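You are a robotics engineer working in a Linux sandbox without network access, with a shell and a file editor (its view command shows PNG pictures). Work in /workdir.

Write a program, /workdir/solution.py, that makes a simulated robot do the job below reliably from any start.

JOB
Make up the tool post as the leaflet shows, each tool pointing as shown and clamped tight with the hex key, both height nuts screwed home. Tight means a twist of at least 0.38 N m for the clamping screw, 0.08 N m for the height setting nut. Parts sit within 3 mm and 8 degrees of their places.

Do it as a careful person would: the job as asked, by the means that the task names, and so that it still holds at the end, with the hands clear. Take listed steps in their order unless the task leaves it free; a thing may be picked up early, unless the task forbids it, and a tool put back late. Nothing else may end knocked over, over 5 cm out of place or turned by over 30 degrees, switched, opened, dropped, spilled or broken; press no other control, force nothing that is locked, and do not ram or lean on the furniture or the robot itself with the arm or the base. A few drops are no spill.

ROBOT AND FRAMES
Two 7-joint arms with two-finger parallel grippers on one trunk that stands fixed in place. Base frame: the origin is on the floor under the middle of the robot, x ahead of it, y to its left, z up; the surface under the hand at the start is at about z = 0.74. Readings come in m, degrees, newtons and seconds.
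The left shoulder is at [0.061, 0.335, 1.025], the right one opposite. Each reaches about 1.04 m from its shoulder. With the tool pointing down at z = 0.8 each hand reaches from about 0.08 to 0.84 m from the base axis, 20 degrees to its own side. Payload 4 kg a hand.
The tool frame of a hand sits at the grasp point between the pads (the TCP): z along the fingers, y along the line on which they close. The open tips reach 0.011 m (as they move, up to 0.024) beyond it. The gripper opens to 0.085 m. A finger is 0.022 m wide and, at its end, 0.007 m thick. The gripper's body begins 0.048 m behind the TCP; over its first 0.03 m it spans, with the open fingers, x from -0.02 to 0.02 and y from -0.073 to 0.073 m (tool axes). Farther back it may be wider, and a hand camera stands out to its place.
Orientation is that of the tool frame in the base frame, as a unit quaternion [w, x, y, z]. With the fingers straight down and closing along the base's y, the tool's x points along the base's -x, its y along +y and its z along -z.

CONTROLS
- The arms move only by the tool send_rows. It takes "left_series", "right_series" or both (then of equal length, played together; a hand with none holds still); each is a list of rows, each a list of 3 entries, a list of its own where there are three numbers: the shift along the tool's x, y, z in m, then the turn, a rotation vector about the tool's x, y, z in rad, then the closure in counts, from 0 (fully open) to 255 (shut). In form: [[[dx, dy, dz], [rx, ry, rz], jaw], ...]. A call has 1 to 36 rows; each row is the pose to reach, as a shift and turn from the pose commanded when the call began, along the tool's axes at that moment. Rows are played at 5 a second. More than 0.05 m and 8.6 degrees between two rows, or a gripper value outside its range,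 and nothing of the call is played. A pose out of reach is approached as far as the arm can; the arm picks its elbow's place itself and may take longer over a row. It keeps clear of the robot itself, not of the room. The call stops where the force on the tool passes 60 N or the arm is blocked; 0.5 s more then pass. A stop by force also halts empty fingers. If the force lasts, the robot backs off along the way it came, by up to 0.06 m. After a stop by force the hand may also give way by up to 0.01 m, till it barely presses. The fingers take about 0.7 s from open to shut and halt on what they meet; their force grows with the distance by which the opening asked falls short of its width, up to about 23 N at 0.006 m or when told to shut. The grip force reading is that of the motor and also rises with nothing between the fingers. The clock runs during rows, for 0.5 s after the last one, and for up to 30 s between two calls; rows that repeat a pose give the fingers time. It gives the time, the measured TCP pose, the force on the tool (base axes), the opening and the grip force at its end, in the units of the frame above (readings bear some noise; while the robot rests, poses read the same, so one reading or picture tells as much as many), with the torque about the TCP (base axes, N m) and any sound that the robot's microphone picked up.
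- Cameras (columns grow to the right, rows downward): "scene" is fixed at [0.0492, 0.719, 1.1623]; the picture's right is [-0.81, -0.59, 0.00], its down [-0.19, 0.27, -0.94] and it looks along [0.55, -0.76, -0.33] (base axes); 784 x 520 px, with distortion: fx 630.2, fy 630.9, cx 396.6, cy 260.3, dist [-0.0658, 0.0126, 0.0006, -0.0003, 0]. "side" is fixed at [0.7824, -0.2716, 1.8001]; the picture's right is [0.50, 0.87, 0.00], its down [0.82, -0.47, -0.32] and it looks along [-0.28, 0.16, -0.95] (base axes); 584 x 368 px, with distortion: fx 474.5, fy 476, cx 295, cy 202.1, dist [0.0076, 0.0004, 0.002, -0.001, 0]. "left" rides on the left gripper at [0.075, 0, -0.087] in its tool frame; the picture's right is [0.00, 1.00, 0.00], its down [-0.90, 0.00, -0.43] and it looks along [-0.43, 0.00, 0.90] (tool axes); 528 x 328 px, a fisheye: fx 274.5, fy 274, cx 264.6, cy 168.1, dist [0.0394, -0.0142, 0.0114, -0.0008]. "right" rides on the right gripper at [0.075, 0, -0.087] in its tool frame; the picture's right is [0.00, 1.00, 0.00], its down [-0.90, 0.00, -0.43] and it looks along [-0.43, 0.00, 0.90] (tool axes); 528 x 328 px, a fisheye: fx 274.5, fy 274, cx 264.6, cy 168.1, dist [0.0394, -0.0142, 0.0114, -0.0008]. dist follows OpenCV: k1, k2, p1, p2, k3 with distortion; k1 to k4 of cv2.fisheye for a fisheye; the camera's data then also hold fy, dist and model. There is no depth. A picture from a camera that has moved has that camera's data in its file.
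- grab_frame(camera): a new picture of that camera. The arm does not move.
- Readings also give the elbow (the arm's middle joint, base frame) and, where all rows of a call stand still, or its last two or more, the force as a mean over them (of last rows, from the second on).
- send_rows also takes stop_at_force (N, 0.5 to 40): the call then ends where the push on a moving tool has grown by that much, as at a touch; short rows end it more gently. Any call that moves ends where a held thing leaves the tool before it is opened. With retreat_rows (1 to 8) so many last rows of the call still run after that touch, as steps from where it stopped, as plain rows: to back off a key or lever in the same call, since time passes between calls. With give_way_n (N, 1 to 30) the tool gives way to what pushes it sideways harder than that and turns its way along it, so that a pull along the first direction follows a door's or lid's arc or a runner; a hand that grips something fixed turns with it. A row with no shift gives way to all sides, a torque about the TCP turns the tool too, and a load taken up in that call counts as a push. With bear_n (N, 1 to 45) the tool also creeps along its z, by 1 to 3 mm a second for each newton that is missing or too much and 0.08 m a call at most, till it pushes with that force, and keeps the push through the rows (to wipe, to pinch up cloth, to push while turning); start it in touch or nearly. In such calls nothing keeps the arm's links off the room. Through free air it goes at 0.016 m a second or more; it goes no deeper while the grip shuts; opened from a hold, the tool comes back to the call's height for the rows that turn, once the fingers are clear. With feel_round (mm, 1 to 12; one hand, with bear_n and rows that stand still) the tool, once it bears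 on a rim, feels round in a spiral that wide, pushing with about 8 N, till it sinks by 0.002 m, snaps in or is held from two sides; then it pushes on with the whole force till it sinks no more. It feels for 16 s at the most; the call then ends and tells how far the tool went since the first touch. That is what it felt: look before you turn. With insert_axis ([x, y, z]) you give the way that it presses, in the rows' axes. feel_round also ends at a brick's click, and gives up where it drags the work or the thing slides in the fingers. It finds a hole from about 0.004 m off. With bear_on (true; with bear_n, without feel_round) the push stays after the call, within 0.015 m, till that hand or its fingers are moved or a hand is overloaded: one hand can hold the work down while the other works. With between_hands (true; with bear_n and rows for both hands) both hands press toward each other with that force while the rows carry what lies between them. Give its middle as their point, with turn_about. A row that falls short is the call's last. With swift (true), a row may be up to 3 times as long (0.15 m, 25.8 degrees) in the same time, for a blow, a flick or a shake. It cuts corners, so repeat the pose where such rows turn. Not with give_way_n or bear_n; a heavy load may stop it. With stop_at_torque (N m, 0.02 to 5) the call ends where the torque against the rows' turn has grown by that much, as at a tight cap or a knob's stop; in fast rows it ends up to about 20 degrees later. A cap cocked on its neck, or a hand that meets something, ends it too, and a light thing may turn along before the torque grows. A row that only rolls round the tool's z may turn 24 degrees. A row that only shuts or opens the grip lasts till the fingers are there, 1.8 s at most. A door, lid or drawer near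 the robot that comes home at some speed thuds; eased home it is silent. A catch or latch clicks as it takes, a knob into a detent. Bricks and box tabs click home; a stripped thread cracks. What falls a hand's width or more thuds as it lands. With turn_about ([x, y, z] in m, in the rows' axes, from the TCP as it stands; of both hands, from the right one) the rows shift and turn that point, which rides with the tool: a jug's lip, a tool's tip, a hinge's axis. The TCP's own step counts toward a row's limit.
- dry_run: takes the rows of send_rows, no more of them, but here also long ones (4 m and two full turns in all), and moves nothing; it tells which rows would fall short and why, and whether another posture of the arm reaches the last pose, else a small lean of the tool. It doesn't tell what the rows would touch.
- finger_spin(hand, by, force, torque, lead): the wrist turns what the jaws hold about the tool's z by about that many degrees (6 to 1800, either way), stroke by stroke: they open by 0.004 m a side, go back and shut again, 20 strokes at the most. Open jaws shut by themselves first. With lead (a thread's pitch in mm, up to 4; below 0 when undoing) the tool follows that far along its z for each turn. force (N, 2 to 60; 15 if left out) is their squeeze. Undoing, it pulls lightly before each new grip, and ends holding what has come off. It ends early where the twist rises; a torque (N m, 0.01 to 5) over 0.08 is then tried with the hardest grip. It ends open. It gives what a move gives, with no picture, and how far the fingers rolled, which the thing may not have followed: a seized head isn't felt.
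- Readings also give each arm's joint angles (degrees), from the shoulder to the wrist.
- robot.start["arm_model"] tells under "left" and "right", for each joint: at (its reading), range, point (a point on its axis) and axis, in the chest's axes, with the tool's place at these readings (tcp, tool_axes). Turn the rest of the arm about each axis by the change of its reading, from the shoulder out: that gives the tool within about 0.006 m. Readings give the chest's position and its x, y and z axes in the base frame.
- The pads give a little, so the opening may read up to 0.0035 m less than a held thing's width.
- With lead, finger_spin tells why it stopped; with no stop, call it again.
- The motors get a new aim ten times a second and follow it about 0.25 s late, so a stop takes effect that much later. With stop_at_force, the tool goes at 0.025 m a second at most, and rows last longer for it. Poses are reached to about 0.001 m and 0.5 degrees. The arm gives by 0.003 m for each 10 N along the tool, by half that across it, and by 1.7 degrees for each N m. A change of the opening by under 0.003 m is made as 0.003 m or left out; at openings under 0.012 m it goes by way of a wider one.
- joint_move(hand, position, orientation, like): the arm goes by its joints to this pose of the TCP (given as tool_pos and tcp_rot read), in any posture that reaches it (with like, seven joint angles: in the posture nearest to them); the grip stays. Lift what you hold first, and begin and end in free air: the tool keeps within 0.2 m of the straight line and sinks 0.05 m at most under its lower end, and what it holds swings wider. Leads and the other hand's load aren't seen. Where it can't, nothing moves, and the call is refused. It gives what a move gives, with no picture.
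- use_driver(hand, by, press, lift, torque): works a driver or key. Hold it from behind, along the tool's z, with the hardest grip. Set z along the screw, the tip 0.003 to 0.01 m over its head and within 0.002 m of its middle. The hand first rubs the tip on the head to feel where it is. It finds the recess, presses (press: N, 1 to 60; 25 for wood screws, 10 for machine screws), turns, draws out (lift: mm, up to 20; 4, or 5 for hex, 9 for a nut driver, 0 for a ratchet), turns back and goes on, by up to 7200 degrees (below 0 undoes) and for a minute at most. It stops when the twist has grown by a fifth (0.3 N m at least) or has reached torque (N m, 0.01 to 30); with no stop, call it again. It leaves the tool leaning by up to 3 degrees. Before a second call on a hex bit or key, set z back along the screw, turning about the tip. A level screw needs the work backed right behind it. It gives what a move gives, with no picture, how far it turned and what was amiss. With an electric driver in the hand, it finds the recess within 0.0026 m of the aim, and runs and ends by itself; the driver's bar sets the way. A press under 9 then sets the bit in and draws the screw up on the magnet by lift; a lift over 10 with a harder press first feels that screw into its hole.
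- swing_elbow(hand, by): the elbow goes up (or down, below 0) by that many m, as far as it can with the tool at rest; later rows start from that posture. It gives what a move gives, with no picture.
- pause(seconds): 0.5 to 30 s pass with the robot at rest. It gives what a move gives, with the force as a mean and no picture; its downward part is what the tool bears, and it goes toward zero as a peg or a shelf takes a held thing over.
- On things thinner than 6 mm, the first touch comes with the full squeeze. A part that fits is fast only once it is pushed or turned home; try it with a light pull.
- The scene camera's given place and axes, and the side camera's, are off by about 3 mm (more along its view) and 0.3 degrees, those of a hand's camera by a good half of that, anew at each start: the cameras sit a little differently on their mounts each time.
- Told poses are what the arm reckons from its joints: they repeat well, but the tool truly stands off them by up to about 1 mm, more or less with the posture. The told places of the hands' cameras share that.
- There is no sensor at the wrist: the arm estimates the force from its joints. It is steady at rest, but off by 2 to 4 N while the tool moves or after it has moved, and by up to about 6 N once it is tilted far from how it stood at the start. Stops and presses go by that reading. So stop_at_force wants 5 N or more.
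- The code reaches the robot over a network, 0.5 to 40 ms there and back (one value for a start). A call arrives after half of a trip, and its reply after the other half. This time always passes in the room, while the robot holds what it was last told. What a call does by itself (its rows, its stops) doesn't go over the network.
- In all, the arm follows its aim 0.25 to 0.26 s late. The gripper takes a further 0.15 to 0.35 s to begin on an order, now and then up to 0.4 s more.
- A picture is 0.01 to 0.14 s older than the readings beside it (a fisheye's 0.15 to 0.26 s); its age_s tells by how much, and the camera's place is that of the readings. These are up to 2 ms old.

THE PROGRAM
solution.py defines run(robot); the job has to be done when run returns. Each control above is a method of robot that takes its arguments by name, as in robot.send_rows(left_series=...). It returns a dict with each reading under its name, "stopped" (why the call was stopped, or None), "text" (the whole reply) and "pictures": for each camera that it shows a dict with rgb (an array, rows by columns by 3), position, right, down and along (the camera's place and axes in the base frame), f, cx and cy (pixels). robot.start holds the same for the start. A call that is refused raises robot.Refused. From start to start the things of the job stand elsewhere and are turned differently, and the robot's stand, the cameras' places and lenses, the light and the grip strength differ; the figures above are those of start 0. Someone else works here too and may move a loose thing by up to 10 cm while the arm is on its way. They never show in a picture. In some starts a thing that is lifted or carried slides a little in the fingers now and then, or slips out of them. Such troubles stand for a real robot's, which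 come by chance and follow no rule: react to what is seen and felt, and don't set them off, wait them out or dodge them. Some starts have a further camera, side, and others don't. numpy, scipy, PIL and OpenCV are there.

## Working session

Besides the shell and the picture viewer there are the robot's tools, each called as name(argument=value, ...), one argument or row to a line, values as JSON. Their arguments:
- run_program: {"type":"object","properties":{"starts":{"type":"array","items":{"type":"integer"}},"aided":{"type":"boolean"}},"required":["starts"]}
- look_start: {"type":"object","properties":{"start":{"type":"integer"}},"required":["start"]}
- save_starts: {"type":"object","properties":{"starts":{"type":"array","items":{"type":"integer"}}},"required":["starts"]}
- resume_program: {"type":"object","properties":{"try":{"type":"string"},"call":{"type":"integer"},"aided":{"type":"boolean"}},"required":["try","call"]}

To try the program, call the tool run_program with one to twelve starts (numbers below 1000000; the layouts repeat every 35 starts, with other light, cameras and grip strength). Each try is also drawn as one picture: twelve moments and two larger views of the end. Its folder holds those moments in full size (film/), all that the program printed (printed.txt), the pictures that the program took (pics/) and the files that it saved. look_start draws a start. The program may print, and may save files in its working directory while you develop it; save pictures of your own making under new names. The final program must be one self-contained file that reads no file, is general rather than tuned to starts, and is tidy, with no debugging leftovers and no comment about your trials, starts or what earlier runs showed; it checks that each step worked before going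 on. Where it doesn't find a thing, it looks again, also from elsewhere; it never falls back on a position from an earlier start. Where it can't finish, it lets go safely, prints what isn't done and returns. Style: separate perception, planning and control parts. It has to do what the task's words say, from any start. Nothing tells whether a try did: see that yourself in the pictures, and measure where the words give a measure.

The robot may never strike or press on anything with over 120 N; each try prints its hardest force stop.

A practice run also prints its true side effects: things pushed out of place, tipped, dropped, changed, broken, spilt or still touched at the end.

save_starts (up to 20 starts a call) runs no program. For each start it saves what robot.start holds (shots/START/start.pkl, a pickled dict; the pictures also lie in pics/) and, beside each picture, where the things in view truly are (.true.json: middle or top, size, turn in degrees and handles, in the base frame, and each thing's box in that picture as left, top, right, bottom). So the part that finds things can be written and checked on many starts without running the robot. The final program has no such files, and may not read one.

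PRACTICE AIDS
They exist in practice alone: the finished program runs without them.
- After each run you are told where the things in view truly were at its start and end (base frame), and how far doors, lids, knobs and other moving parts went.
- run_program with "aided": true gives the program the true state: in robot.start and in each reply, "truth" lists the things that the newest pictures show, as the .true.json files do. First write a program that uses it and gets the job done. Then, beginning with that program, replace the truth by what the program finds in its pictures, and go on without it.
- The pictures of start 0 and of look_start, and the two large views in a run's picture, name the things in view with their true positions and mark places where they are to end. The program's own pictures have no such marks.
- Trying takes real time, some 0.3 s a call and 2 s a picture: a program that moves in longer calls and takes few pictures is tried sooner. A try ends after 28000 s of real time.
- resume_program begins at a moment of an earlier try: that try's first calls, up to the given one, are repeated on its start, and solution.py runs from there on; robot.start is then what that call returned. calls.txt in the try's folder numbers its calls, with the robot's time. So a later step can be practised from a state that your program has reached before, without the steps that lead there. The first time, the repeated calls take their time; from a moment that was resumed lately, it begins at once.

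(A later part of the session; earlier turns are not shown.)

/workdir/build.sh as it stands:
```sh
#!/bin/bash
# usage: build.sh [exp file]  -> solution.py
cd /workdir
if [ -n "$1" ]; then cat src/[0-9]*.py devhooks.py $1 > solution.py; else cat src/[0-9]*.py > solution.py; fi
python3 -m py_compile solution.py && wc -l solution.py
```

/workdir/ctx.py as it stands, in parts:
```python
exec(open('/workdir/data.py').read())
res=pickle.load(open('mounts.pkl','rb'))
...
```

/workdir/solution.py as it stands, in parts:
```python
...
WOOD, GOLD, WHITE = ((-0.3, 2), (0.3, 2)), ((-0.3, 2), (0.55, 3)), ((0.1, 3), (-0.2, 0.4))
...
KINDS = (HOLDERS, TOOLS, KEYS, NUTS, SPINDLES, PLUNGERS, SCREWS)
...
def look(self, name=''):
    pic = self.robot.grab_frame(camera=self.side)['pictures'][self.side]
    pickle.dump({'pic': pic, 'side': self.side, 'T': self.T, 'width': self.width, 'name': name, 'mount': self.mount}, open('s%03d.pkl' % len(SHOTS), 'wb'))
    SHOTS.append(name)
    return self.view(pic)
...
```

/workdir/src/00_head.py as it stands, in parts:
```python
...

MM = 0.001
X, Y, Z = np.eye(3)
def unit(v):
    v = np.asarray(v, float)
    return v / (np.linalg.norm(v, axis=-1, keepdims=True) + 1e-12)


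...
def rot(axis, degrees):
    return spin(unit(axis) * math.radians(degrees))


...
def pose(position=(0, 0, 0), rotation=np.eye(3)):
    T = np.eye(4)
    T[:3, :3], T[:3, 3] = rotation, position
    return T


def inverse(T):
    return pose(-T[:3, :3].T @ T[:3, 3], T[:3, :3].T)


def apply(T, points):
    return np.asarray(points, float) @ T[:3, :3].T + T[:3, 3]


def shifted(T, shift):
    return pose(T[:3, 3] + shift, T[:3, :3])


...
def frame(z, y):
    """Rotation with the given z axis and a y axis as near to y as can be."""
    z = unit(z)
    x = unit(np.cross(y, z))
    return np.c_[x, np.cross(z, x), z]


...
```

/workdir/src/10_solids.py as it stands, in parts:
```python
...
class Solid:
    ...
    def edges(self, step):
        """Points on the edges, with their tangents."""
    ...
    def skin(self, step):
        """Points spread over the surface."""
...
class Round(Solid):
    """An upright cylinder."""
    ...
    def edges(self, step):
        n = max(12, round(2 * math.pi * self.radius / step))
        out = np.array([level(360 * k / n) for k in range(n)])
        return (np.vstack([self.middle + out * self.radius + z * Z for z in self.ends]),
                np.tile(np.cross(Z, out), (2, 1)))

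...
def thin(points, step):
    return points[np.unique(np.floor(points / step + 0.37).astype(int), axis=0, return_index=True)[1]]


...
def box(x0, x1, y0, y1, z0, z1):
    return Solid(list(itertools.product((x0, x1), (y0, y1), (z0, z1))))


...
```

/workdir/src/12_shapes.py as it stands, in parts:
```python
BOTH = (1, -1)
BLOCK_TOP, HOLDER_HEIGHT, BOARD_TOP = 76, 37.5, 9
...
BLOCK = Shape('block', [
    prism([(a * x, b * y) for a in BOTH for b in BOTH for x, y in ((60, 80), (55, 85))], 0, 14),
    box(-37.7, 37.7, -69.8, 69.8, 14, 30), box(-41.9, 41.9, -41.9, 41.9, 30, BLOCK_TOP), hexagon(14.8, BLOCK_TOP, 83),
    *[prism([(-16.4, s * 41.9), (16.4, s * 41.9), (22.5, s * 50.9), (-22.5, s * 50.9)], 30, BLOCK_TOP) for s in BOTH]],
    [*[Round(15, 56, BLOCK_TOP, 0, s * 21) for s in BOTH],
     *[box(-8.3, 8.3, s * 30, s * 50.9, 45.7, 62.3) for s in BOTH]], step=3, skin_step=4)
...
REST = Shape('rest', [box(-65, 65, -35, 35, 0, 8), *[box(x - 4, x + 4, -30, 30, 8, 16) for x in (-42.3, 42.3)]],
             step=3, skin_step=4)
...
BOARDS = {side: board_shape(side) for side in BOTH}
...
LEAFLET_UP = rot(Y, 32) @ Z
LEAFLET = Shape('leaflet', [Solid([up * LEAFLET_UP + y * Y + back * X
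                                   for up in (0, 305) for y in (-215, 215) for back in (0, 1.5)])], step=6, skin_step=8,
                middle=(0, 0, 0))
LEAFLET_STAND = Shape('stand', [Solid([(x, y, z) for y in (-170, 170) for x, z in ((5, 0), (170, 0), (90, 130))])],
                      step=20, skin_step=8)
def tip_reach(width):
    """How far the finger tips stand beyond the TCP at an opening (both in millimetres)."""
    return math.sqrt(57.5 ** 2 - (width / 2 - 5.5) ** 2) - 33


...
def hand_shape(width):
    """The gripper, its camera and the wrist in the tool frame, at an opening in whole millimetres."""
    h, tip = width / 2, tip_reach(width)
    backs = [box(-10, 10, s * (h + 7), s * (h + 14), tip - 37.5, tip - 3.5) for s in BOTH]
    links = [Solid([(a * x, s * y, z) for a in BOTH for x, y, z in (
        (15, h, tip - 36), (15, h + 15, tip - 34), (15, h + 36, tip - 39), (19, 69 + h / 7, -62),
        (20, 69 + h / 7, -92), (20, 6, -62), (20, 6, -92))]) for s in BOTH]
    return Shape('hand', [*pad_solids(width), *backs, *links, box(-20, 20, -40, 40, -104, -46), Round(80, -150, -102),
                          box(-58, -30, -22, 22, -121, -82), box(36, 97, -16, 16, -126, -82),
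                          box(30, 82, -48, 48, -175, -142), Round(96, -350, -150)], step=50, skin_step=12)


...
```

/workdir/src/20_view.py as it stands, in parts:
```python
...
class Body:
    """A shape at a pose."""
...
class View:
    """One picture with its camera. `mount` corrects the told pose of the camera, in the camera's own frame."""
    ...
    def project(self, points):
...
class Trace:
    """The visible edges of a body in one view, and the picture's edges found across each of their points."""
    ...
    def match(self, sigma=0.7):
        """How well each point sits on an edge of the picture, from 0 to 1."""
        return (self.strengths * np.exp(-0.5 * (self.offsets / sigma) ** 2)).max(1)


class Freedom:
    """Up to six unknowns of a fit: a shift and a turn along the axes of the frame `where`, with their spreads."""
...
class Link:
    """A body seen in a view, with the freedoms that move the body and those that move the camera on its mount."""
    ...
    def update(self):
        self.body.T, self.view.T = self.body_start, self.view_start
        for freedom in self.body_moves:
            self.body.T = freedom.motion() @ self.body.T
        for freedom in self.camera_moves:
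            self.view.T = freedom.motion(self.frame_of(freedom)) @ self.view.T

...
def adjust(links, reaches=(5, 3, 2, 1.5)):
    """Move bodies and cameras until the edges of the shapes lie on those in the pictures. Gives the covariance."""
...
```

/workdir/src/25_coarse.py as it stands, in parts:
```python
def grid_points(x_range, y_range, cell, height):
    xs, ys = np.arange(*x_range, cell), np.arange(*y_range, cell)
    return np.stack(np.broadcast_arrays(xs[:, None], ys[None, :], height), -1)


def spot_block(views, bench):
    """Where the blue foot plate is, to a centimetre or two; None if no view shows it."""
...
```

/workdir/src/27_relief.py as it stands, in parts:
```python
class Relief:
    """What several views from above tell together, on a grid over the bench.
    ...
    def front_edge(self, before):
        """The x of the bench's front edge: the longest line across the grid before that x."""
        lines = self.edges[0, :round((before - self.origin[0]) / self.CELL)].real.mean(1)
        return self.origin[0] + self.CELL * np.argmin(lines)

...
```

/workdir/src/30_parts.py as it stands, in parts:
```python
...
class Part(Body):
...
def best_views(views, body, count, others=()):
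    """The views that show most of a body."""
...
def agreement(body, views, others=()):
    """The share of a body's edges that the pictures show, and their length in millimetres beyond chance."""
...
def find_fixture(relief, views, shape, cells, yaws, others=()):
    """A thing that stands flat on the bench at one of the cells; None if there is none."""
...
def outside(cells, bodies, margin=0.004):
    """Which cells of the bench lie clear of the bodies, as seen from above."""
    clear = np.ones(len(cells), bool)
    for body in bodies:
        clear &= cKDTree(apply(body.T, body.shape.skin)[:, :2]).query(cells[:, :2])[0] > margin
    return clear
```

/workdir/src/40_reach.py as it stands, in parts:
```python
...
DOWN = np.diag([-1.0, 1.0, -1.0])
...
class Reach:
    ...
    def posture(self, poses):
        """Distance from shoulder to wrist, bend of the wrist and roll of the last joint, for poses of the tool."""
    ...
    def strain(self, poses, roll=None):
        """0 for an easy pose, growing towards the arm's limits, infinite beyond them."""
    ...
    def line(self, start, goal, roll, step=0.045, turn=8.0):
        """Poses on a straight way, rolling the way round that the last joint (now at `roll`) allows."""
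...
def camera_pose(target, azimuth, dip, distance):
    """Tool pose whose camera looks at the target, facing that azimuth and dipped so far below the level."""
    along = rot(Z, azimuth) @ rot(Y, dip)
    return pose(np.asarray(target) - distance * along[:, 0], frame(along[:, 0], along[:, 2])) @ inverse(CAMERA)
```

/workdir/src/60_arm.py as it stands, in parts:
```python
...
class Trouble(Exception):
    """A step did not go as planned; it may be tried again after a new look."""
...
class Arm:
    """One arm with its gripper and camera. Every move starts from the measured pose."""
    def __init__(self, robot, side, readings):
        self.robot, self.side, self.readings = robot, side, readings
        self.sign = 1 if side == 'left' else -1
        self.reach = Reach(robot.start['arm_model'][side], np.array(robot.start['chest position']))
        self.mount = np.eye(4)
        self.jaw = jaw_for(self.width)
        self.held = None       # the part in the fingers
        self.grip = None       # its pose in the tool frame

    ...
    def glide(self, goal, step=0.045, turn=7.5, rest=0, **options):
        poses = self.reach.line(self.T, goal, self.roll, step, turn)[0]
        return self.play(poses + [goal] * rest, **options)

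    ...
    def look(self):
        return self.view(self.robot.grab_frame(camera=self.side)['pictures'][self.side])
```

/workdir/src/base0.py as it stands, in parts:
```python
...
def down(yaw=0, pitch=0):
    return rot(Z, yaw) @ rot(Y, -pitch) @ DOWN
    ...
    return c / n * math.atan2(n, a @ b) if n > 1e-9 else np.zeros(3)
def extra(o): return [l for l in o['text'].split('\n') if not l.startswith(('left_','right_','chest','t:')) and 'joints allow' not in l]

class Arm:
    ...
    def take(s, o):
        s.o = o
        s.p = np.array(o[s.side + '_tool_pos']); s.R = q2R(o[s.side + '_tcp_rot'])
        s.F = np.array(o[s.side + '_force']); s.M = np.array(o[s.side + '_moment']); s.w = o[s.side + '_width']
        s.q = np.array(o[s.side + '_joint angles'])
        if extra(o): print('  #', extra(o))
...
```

```bash
cd /workdir && python3 - <<'EOF'
s=open('src/12_shapes.py').read()
s=s.replace("backs = [box(-10, 10, s * (h + 7), s * (h + 14), tip - 37.5, tip - 3.5) for s in BOTH]","backs = [box(-8, 8, s * (h + 7), s * (h + 13), tip - 37.5, tip - 6) for s in BOTH]")
s=s.replace("box(30, 82, -48, 48, -175, -142), Round(96, -350, -150)], step=50, skin_step=12)","box(30, 82, -48, 48, -175, -142), Round(96, -350, -150)], step=50, skin_step=10)")
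open('src/12_shapes.py','w').write(s)
EOF
cat > src/42_terrain.py <<'EOF'


@functools.cache
def hand_points(width):
    """Points on the fingers and on the rest of the hand, in the tool frame, at an opening in whole millimetres."""
    shape = hand_shape(width)
    fingers = np.vstack([np.vstack([s.skin(0.0025), s.edges(0.001)[0]]) for s in shape.solids[:4]])
    return fingers, shape.skin[shape.skin[:, 2] < (tip_reach(width) - 33) * MM]


class Terrain:
    """How high things stand over each spot of the bench, plain and widened by some margins."""

    ORIGIN, SIZE, MARGINS = np.array([0.15, -0.75]), (1000, 1500), (1, 3, 6, 12)

    def __init__(self, bodies, bench):
        self.bench = bench
        self.top = np.full(self.SIZE, bench, np.float32)
        for body in bodies:
            for solid in body.shape.solids:
                self._raise(solid, body.T)
        self.wide = {m: cv2.dilate(self.top, cv2.getStructuringElement(cv2.MORPH_ELLIPSE, (2 * m + 1,) * 2))
                     for m in self.MARGINS}

    def _raise(self, solid, T):
        cells = (apply(T, solid.corners)[:, :2] - self.ORIGIN) / MM
        (x0, y0), (x1, y1) = np.clip([cells.min(0), cells.max(0) + 2], 0, self.SIZE).astype(int)
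        planes = solid.planes @ inverse(T)
        slope = np.where(abs(planes[:, 2]) < 1e-4, 1e-4, planes[:, 2])
        spots = np.stack(np.meshgrid(np.arange(x0, x1), np.arange(y0, y1), indexing='ij'), -1) * MM + self.ORIGIN
        heights = -(spots @ planes[:, :2].T + planes[:, 3]) / slope
        top, bottom = heights[..., slope > 0].min(-1), heights[..., slope < 0].max(-1)
        self.top[x0:x1, y0:y1] = np.maximum(self.top[x0:x1, y0:y1], np.where(top > bottom, top, 0))

    def gap(self, points, margin):
        """How far the lowest of the points is above the things within so many millimetres of it."""
        i, j = np.round((points[..., :2] - self.ORIGIN) / MM).astype(int).reshape(-1, 2).T
        return (points[..., 2].ravel() - self.wide[margin].take(i * self.SIZE[1] + j, mode='clip')).min()

    def crowding(self, T, *widths):
        """0 if the hand stands free at these openings, more as things come near, infinite if it would touch them."""
        fingers, hand = (apply(T, np.vstack(p)) for p in zip(*[hand_points(round(w / MM)) for w in widths]))
        if self.gap(fingers, 1) < 0.0006 or self.gap(hand, 3) < 0.003:
            return np.inf
        return (2.0 * (self.gap(fingers, 3) < 0.0006) + 0.5 * (self.gap(fingers, 6) < 0.0006)
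                + 2.0 * (self.gap(hand, 6) < 0.005) + 0.5 * (self.gap(hand, 12) < 0.01))


def plan_route(arm, goal, terrain):
    """Legs that take the hand and its load up, over and down to the goal; None if there is no such way."""
    load = np.vstack([thin(np.vstack(hand_points(round(arm.width / MM))), 0.008),
                      apply(arm.grip, arm.held.shape.skin) if arm.held else np.zeros((0, 3))])
    far = np.linalg.norm((goal - arm.T)[:2, 3]) > 0.06 or np.abs(goal - arm.T)[:3, :3].max() > 0.5
    home = pose([0.42, arm.sign * 0.24, 1.0], rot(Z, arm.sign * 150) @ DOWN)

    def above(T, lowest):
        T = shifted(T, max(0.0, lowest - apply(T, load)[:, 2].min()) * Z)
        for _ in range(8):
            if arm.reach.posture(T)[0] > arm.reach.upper + arm.reach.fore - 0.009:
                T = shifted(T, 0.003 * unit((arm.reach.shoulder - T[:3, 3]) * [1, 1, 0]))
        return T

    for detour, height in itertools.product((False, True), (0.08, 0.11, 0.14, 0.18) if far else (0, 0.04, 0.08, 0.11, 0.14)):
        stops = [above(arm.T, terrain.bench + height), *[home] * detour, above(goal, terrain.bench + height)]
        roll, clear = arm.roll, True
        for a, b in zip(stops, stops[1:]):
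            poses, rolls = arm.reach.line(a, b, roll, 0.015, 8)
            roll = rolls[-1]
            lengths, bends, _ = arm.reach.posture(poses)
            clear = (clear and lengths.max() < arm.reach.upper + arm.reach.fore - 0.004 and bends.max() < 117
                     and terrain.gap(np.array([apply(T, load) for T in [a, *poses]]), 12) > 0.012)
        if clear:
            return [*stops, goal]
    return None
EOF
cat > src/44_grasps.py <<'EOF'


class Grasp:
    """A way to hold a part: the tool's pose in the part's frame, the opening, and how poor a hold it is."""

    def __init__(self, point, closing, approach, width, aside=0.0, depth=6.0, cost=0.0, use=None):
        R = frame(approach, closing)
        self.point, self.width, self.use = np.array(point) * MM, width * MM, use
        self.T = pose(self.point - MM * (aside * R[:, 0] + (tip_reach(width) - depth) * R[:, 2]), R)
        self.cost = cost + 0.02 * aside ** 2 + 0.2 * max(0.0, 6 - depth)


def pinches(point, closing, approach, width, pitches=(0,), pads=((0, 6),), cost=0.0, use=None):
    """Grasps at one place of a part: pitched about the closing line, at spots of the pad, with the hand either way."""
    return [Grasp(point, sign * np.array(closing), rot(closing, pitch) @ approach, width, sign * aside, depth,
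                  cost + (pitch / 50) ** 2, use if pitch == 0 else None)
            for pitch in pitches for aside, depth in pads for sign in BOTH]
EOF
cat >> src/60_arm.py <<'EOF'

    def travel(self, goal, terrain):
        """Go to a pose by a free way, and come to rest there."""
        route = plan_route(self, goal, terrain)
        if route is None:
            raise Trouble('there is no free way for the hand')
        for stop in route:
            if np.abs(stop - self.T).max() > 0.002 or stop is goal:
                if self.glide(stop, rest=2 * (stop is goal))['stopped']:
                    raise Trouble('the hand met something on its way')
        if np.linalg.norm((self.T - goal)[:3, 3]) > 0.004 or np.abs(self.T - goal)[:3, :3].max() > 0.04:
            raise Trouble('the hand did not get to its place')
EOF
cat > src/35_world.py <<'EOF'


class World:
    """What is known of the bench and the things on it."""

    def __init__(self, bench):
        self.bench, self.front = bench, None
        self.block, self.leaflet, self.fixtures, self.parts = None, None, [], []

    def bodies(self, but=()):
        return [b for b in (self.block, *self.fixtures, *self.parts) if b and b not in but]

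    def terrain(self, but=()):
        leaflet = [self.leaflet, Body(LEAFLET_STAND, self.leaflet.T)] if self.leaflet else []
        return Terrain([*self.bodies(but), *leaflet], self.bench)

    def blind_areas(self):
        """The leaflet and the floor before the bench, where no part is to be looked for."""
        areas = [np.array([(self.front + 0.003 - x, y, self.bench) for x, y in ((0, -1), (0, 1), (0.4, 1), (0.4, -1))])]
        if self.leaflet:
            areas.append(apply(self.leaflet.T, [up * LEAFLET_UP + y * Y for up, y in (
                (-0.002, -0.218), (-0.002, 0.218), (0.3, 0.218), (0.3, -0.218))]))
        return areas

    def around(self, offset, half):
        """Cells of the bench about a spot given from the block."""
        cells = self.block.T[:3, 3] + offset + grid_points((-half, half), (-half, half), 0.003, 0).reshape(-1, 3)
        cells[:, 2] = self.bench
        return cells

    def find_block(self, views, near):
        relief = Relief(views, self.bench, near - 0.16, near + 0.16)
        cells = near + grid_points((-0.04, 0.04), (-0.04, 0.04), 0.002, 0).reshape(-1, 3)
        self.block = find_fixture(relief, views, BLOCK, cells, range(-30, 31))

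    def find_fixtures(self, views):
        middle = self.block.T[:3, 3]
        relief = Relief(views, self.bench, middle - [0.33, 0.45, 0], middle + [0.33, 0.45, 0])
        self.front = relief.front_edge(middle[0] - 0.2)
        boards = [find_fixture(relief, views, BOARDS[side], self.around([-0.05, side * 0.245, 0], 0.07), range(-25, 26),
                               [self.block]) for side in BOTH]
        self.fixtures = [board for board in boards if board]
        cells = relief.cells([BOARD_TOP], WOOD, -1)
        cells = cells[(cells[:, 0] > self.front) & outside(cells, self.bodies(), 0.02)]
        rest = find_fixture(relief, views, REST, cells, range(180), self.bodies()) if len(cells) else None
        self.fixtures += [rest] if rest else []
        self.leaflet = find_fixture(relief, views, LEAFLET, self.around([0.17, 0, 0], 0.1), range(-25, 26), self.bodies())

    def find_parts(self, wanted, views, low, high, but=()):
        return find_parts(wanted, views, self.bodies(but), self.bench, np.maximum(low[:2], [self.front, -1]), high,
                          self.blind_areas())


def calibrate(block, views):
    """Fit the block and the camera's seat on the hand to views of the block from several sides."""
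    block_moves, seat = Freedom(block.T, (5, 5, 0.7), (0.1, 0.1, 3)), Freedom(None, (1.5, 1.5, 2.5), 0.3)
    adjust([Link(block, view, [block_moves], [seat, Freedom(None, 0.3, 0.03)]) for view in views], (7, 5, 3, 2, 1.5))
    return seat.local, agreement(block, views)[0]
EOF
cat > src/70_crew.py <<'EOF'


class Crew:
    """Both arms and what they know: looking, fetching and putting down."""

    def __init__(self, robot):
        readings = dict(robot.start)
        self.robot, self.arms = robot, [Arm(robot, side, readings) for side in ('left', 'right')]
        self.world = World(BENCH)

    def other(self, arm):
        return self.arms[arm is self.arms[0]]

    def terrain(self, but=()):
        return self.world.terrain([*but, *(arm.held for arm in self.arms)])

    def park(self, arm):
        stand = pose([0.33, arm.sign * 0.45, 1.03], rot(Z, arm.sign * 130) @ DOWN)
        if np.abs(arm.T - stand).max() > 0.02:
            arm.travel(stand, self.terrain())

    def go(self, arm, goal):
        """Bring one hand to a pose, with the other out of its way."""
        self.park(self.other(arm))
        arm.travel(goal, self.terrain())

    def view_from(self, arm, choices):
        """A picture from the easiest of some poses, given with their costs; None if none is within reach."""
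        terrain = self.terrain()
        costs = arm.reach.strain([T for T, _ in choices]) + [cost for _, cost in choices]
        for k in np.argsort(costs)[:np.isfinite(costs).sum()]:
            T = choices[k][0]
            if terrain.gap(apply(T, np.vstack(hand_points(round(arm.width / MM)))), 12) > 0.015 and plan_route(arm, T, terrain):
                self.go(arm, T)
                return arm.look()
        return None

    def sweep(self, arm, middle):
        """Pictures from above of the arm's half of the bench."""
        ys = [middle[1] + arm.sign * (0.065 + 0.13 * k) for k in range(4)]
        spots = ([(middle[0] - 0.15 + 0.03 * (-1) ** k, y) for k, y in enumerate(ys[::-1])]
                 + [(middle[0] + 0.05 - 0.03 * (-1) ** k, y) for k, y in enumerate(ys)])
        views = [self.view_from(arm, [(camera_pose([x, y, BENCH], 180, dip, 0.28), (dip - 90) / 30)
                                      for dip in (90, 100, 110, 120)]) for x, y in spots]
        return [view for view in views if view]

    def survey(self):
        world, start = self.world, self.robot.start['pictures'].values()
        middle = spot_block([View(picture) for picture in start], BENCH) + 0.012 * X
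        world.block = Body(BLOCK, pose(middle))
        world.leaflet = Body(LEAFLET, pose(middle + 0.1 * X))
        views = []
        for arm in self.arms:
            views += self.sweep(arm, middle)
            target = middle + 0.06 * Z
            arm.block_views = [self.view_from(arm, [(camera_pose(target, azimuth + d, dip, 0.2), abs(d) / 100 + abs(dip - 70) / 100)
                                                    for dip in (65, 75, 85, 95, 105) for d in (0, -20, 20)])
                               for azimuth in (70, 140, 220, 290)]
        world.find_block(views, middle)
        for arm in self.arms:
            own = [view for view in views if view.arm is arm]
            arm.mount, match = calibrate(world.block, [v for v in arm.block_views if v] + best_views(own, world.block, 2))
            print('calibrated', match, arm.mount[:3, 3], world.block.T[:3, 3])
            for view in own:
                view.T = view.told @ arm.mount
        world.find_fixtures(views)
        world.parts = world.find_parts({kind: kind.count for kind in KINDS}, views, middle - [0.3, 0.55, 0], middle + [0.26, 0.55, 0])
EOF
sed -i 's/^MM = 0.001/MM = 0.001\nBENCH = 0.74/' src/00_head.py
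cat > devhooks.py <<'EOF'

import pickle, time, os
np.set_printoptions(precision=4, suppress=True, linewidth=160)
_call = Arm.call
SHOTS = []
CALLS = [0]
T0 = time.time()
def look(self, name=''):
    pic = self.robot.grab_frame(camera=self.side)['pictures'][self.side]
    CALLS[0] += 1
    pickle.dump({'pic': pic, 'side': self.side, 'T': self.T, 'width': self.width, 'name': name, 'mount': self.mount}, open('s%03d.pkl' % len(SHOTS), 'wb'))
    v = self.view(pic); v.number = len(SHOTS)
    SHOTS.append(name)
    return v
def call(self, control, **a):
    r = _call(self, control, **a)
    CALLS[0] += 1
    ex = [l for l in r['text'].split('\n') if l and not l.startswith(('left_', 'right_', 'chest', 't:')) and 'joints allow' not in l]
    if ex: print('  #', CALLS[0], r.get('t'), control, ex)
    return r
Arm.look, Arm.call = look, call
SHAPES = {'block': BLOCK, 'rest': REST, 'leaflet': LEAFLET, 'L': BOARDS[1], 'R': BOARDS[-1]}
def save(crew, name):
    w = crew.world
    key = lambda b: next(k for k, s in SHAPES.items() if s is b.shape)
    pickle.dump(dict(front=w.front, block=w.block.T, leaflet=w.leaflet and w.leaflet.T, fixtures=[(key(b), b.T) for b in w.fixtures],
        parts=[(p.kind.name, {k: v for k, v in vars(p).items() if k not in ('kind', 'shape')}) for p in w.parts],
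        arms=[(a.mount, a.jaw, w.parts.index(a.held) if a.held else None, a.grip) for a in crew.arms], calls=CALLS[0], model=crew.robot.start['arm_model'],
        extra={k: v for k, v in vars(crew).items() if k not in ('robot', 'arms', 'world')}), open(name + '.state', 'wb'))
    print('== saved', name, 'after call', CALLS[0], 't', crew.arms[0].readings['t'], 'wall', round(time.time() - T0), 'cpu', round(time.process_time()))
def restore(robot, path, cls=None):
    d = pickle.load(open('/workdir/' + path, 'rb'))
    robot.start.setdefault('arm_model', d['model'])
    crew = (cls or Crew)(robot); w = crew.world
    w.front, w.block, w.leaflet = d['front'], Body(BLOCK, d['block']), Body(LEAFLET, d['leaflet'])
    w.fixtures = [Body(SHAPES[k], T) for k, T in d['fixtures']]
    for n, v in d['parts']:
        p = Part(next(k for k in KINDS if k.name == n), v['T']); vars(p).update(v); w.parts.append(p)
    for a, (m, j, h, g) in zip(crew.arms, d['arms']):
        a.mount, a.jaw, a.held, a.grip = m, j, None if h is None else w.parts[h], g
    vars(crew).update(d['extra'])
    CALLS[0] = d['calls']
    return crew
def show(view, bodies, name, half=None, size=400):
    uv = view.project(apply(bodies[0].T, bodies[0].shape.corners)); c = (uv.min(0) + uv.max(0)) / 2; h = half or max((uv.max(0) - uv.min(0)).max() / 2 * 1.5, 30)
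    s = size / 2 / h; M = np.array([[s, 0, size / 2 - s * c[0]], [0, s, size / 2 - s * c[1]]])
    im = cv2.warpAffine(view.rgb[:, :, ::-1].copy(), M, (size, size), flags=cv2.INTER_CUBIC); im = (255 * (im / 255.) ** 0.7).astype(np.uint8)
    for b in bodies:
        t = Trace(b, view, 2, [o for o in bodies if o is not b])
        for p, k in zip(t.pixels, t.match()): cv2.circle(im, tuple(np.round((s * (p - c) + size / 2) * 16).astype(int).tolist()), 14, (0, int(255 * k), int(255 * (1 - k))), -1, cv2.LINE_AA, 4)
    cv2.putText(im, name, (3, 14), 0, 0.5, (0, 255, 255), 1)
    cv2.imwrite('o%04d_%s.png' % (CALLS[0], name), im)
EOF
cat > e1.py <<'EOF'


def run(robot):
    crew = Crew(robot)
    crew.survey()
    for p in crew.world.parts: print(p.kind.name, p.middle, round(p.match, 2))
    save(crew, 'survey')
EOF
./build.sh e1.py
```

```text
1432 solution.py
```

run_program(
  starts=[0],
)

```text
start 0: the program ran to its end; ended at 94 s after 70 calls; force stops 0; side effects: none; picture: runs/010_start0/film.png
truly, at the start (base frame, m): locking plunger middle [0.632, -0.467, 0.748], turned -72.0 degrees; cam spindle middle [0.452, -0.312, 0.762], turned 132.0 degrees; spare tool holder middle [0.464, -0.202, 0.773], turned 150.0 degrees; spare turning tool middle [0.689, -0.305, 0.755], turned 101.0 degrees; locking plunger middle [0.728, 0.095, 0.748], turned -130.0 degrees; cam spindle middle [0.58, 0.175, 0.773], turned -90.0 degrees; spare tool holder middle [0.521, 0.354, 0.768], turned 85.0 degrees; spare turning tool middle [0.676, 0.309, 0.755], turned 155.0 degrees; clamping screw middle [0.582, -0.258, 0.765], turned -89.0 degrees; clamping screw middle [0.595, -0.309, 0.754], turned 133.0 degrees; height setting nut middle [0.485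, -0.386, 0.755], turned 1.0 degrees; clamping screw middle [0.58, 0.23, 0.765], turned -90.0 degrees; clamping screw middle [0.612, 0.281, 0.754], turned -158.0 degrees; height setting nut middle [0.645, 0.1, 0.755], turned 53.0 degrees; large hex key middle [0.482, -0.057, 0.759], turned -95.0 degrees; second holder board middle [0.605, 0.225, 0.759], turned -90.0 degrees
truly, at the end (base frame, m): locking plunger middle [0.632, -0.467, 0.748], turned -72.0 degrees; cam spindle middle [0.452, -0.312, 0.762], turned 132.0 degrees; spare tool holder middle [0.464, -0.202, 0.773], turned 150.0 degrees; spare turning tool middle [0.689, -0.305, 0.755], turned 101.0 degrees; locking plunger middle [0.728, 0.095, 0.748], turned -130.0 degrees; cam spindle middle [0.58, 0.175, 0.773], turned -90.0 degrees; spare tool holder middle [0.521, 0.354, 0.768], turned 85.0 degrees; spare turning tool middle [0.676, 0.309, 0.755], turned 155.0 degrees; clamping screw middle [0.582, -0.258, 0.765], turned -89.0 degrees; clamping screw middle [0.595, -0.309, 0.754], turned 133.0 degrees; height setting nut middle [0.485, -0.386, 0.755], turned 1.0 degrees; clamping screw middle [0.58, 0.23, 0.765], turned -90.0 degrees; clamping screw middle [0.612, 0.281, 0.754], turned -158.0 degrees; height setting nut middle [0.645, 0.1, 0.755], turned 53.0 degrees; tool post block middle [0.655, -0.02, 0.781], turned -90.0 degrees; tool post leaflet middle [0.862, 0.017, 0.873], turned -89.0 degrees
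calibrated 0.7377850658269378 [-0.0007  0.0017 -0.0004] [ 0.655  -0.0196  0.7396]
calibrated 0.7540105580950524 [0.0005 0.0025 0.0016] [ 0.655  -0.02    0.7395]
spindle [0.5801 0.1753 0.7726] 0.6
screw [0.5802 0.2303 0.7644] 0.67
screw [ 0.5822 -0.2587  0.7649] 0.67
holder [0.5214 0.3538 0.7661] 0.76
holder [ 0.4648 -0.2031  0.7744] 0.63
tool [0.6769 0.3088 0.7544] 0.75
tool [ 0.6898 -0.305   0.7555] 0.8
key [ 0.4671 -0.0641  0.759 ] 0.76
plunger [0.7286 0.0946 0.7475] 0.78
plunger [ 0.6328 -0.4672  0.7479] 0.74
nut [0.6451 0.1004 0.7554] 0.8
nut [ 0.4853 -0.3865  0.7563] 0.74
screw [0.6121 0.2812 0.7544] 0.54
== saved survey after call 70 t 94.5 wall 141 cpu 86
```

```bash
cd /workdir; cat runs/010_start0/printed.txt; tail -3 runs/010_start0/calls.txt
```

```text
calibrated 0.7377850658269378 [-0.0007  0.0017 -0.0004] [ 0.655  -0.0196  0.7396]
calibrated 0.7540105580950524 [0.0005 0.0025 0.0016] [ 0.655  -0.02    0.7395]
spindle [0.5801 0.1753 0.7726] 0.6
screw [0.5802 0.2303 0.7644] 0.67
screw [ 0.5822 -0.2587  0.7649] 0.67
holder [0.5214 0.3538 0.7661] 0.76
holder [ 0.4648 -0.2031  0.7744] 0.63
tool [0.6769 0.3088 0.7544] 0.75
tool [ 0.6898 -0.305   0.7555] 0.8
key [ 0.4671 -0.0641  0.759 ] 0.76
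plunger [0.7286 0.0946 0.7475] 0.78
plunger [ 0.6328 -0.4672  0.7479] 0.74
nut [0.6451 0.1004 0.7554] 0.8
nut [ 0.4853 -0.3865  0.7563] 0.74
screw [0.6121 0.2812 0.7544] 0.54
== saved survey after call 70 t 94.5 wall 141 cpu 86
68 93.4 s send_rows
69 94.5 s send_rows
70 94.5 s grab_frame
```

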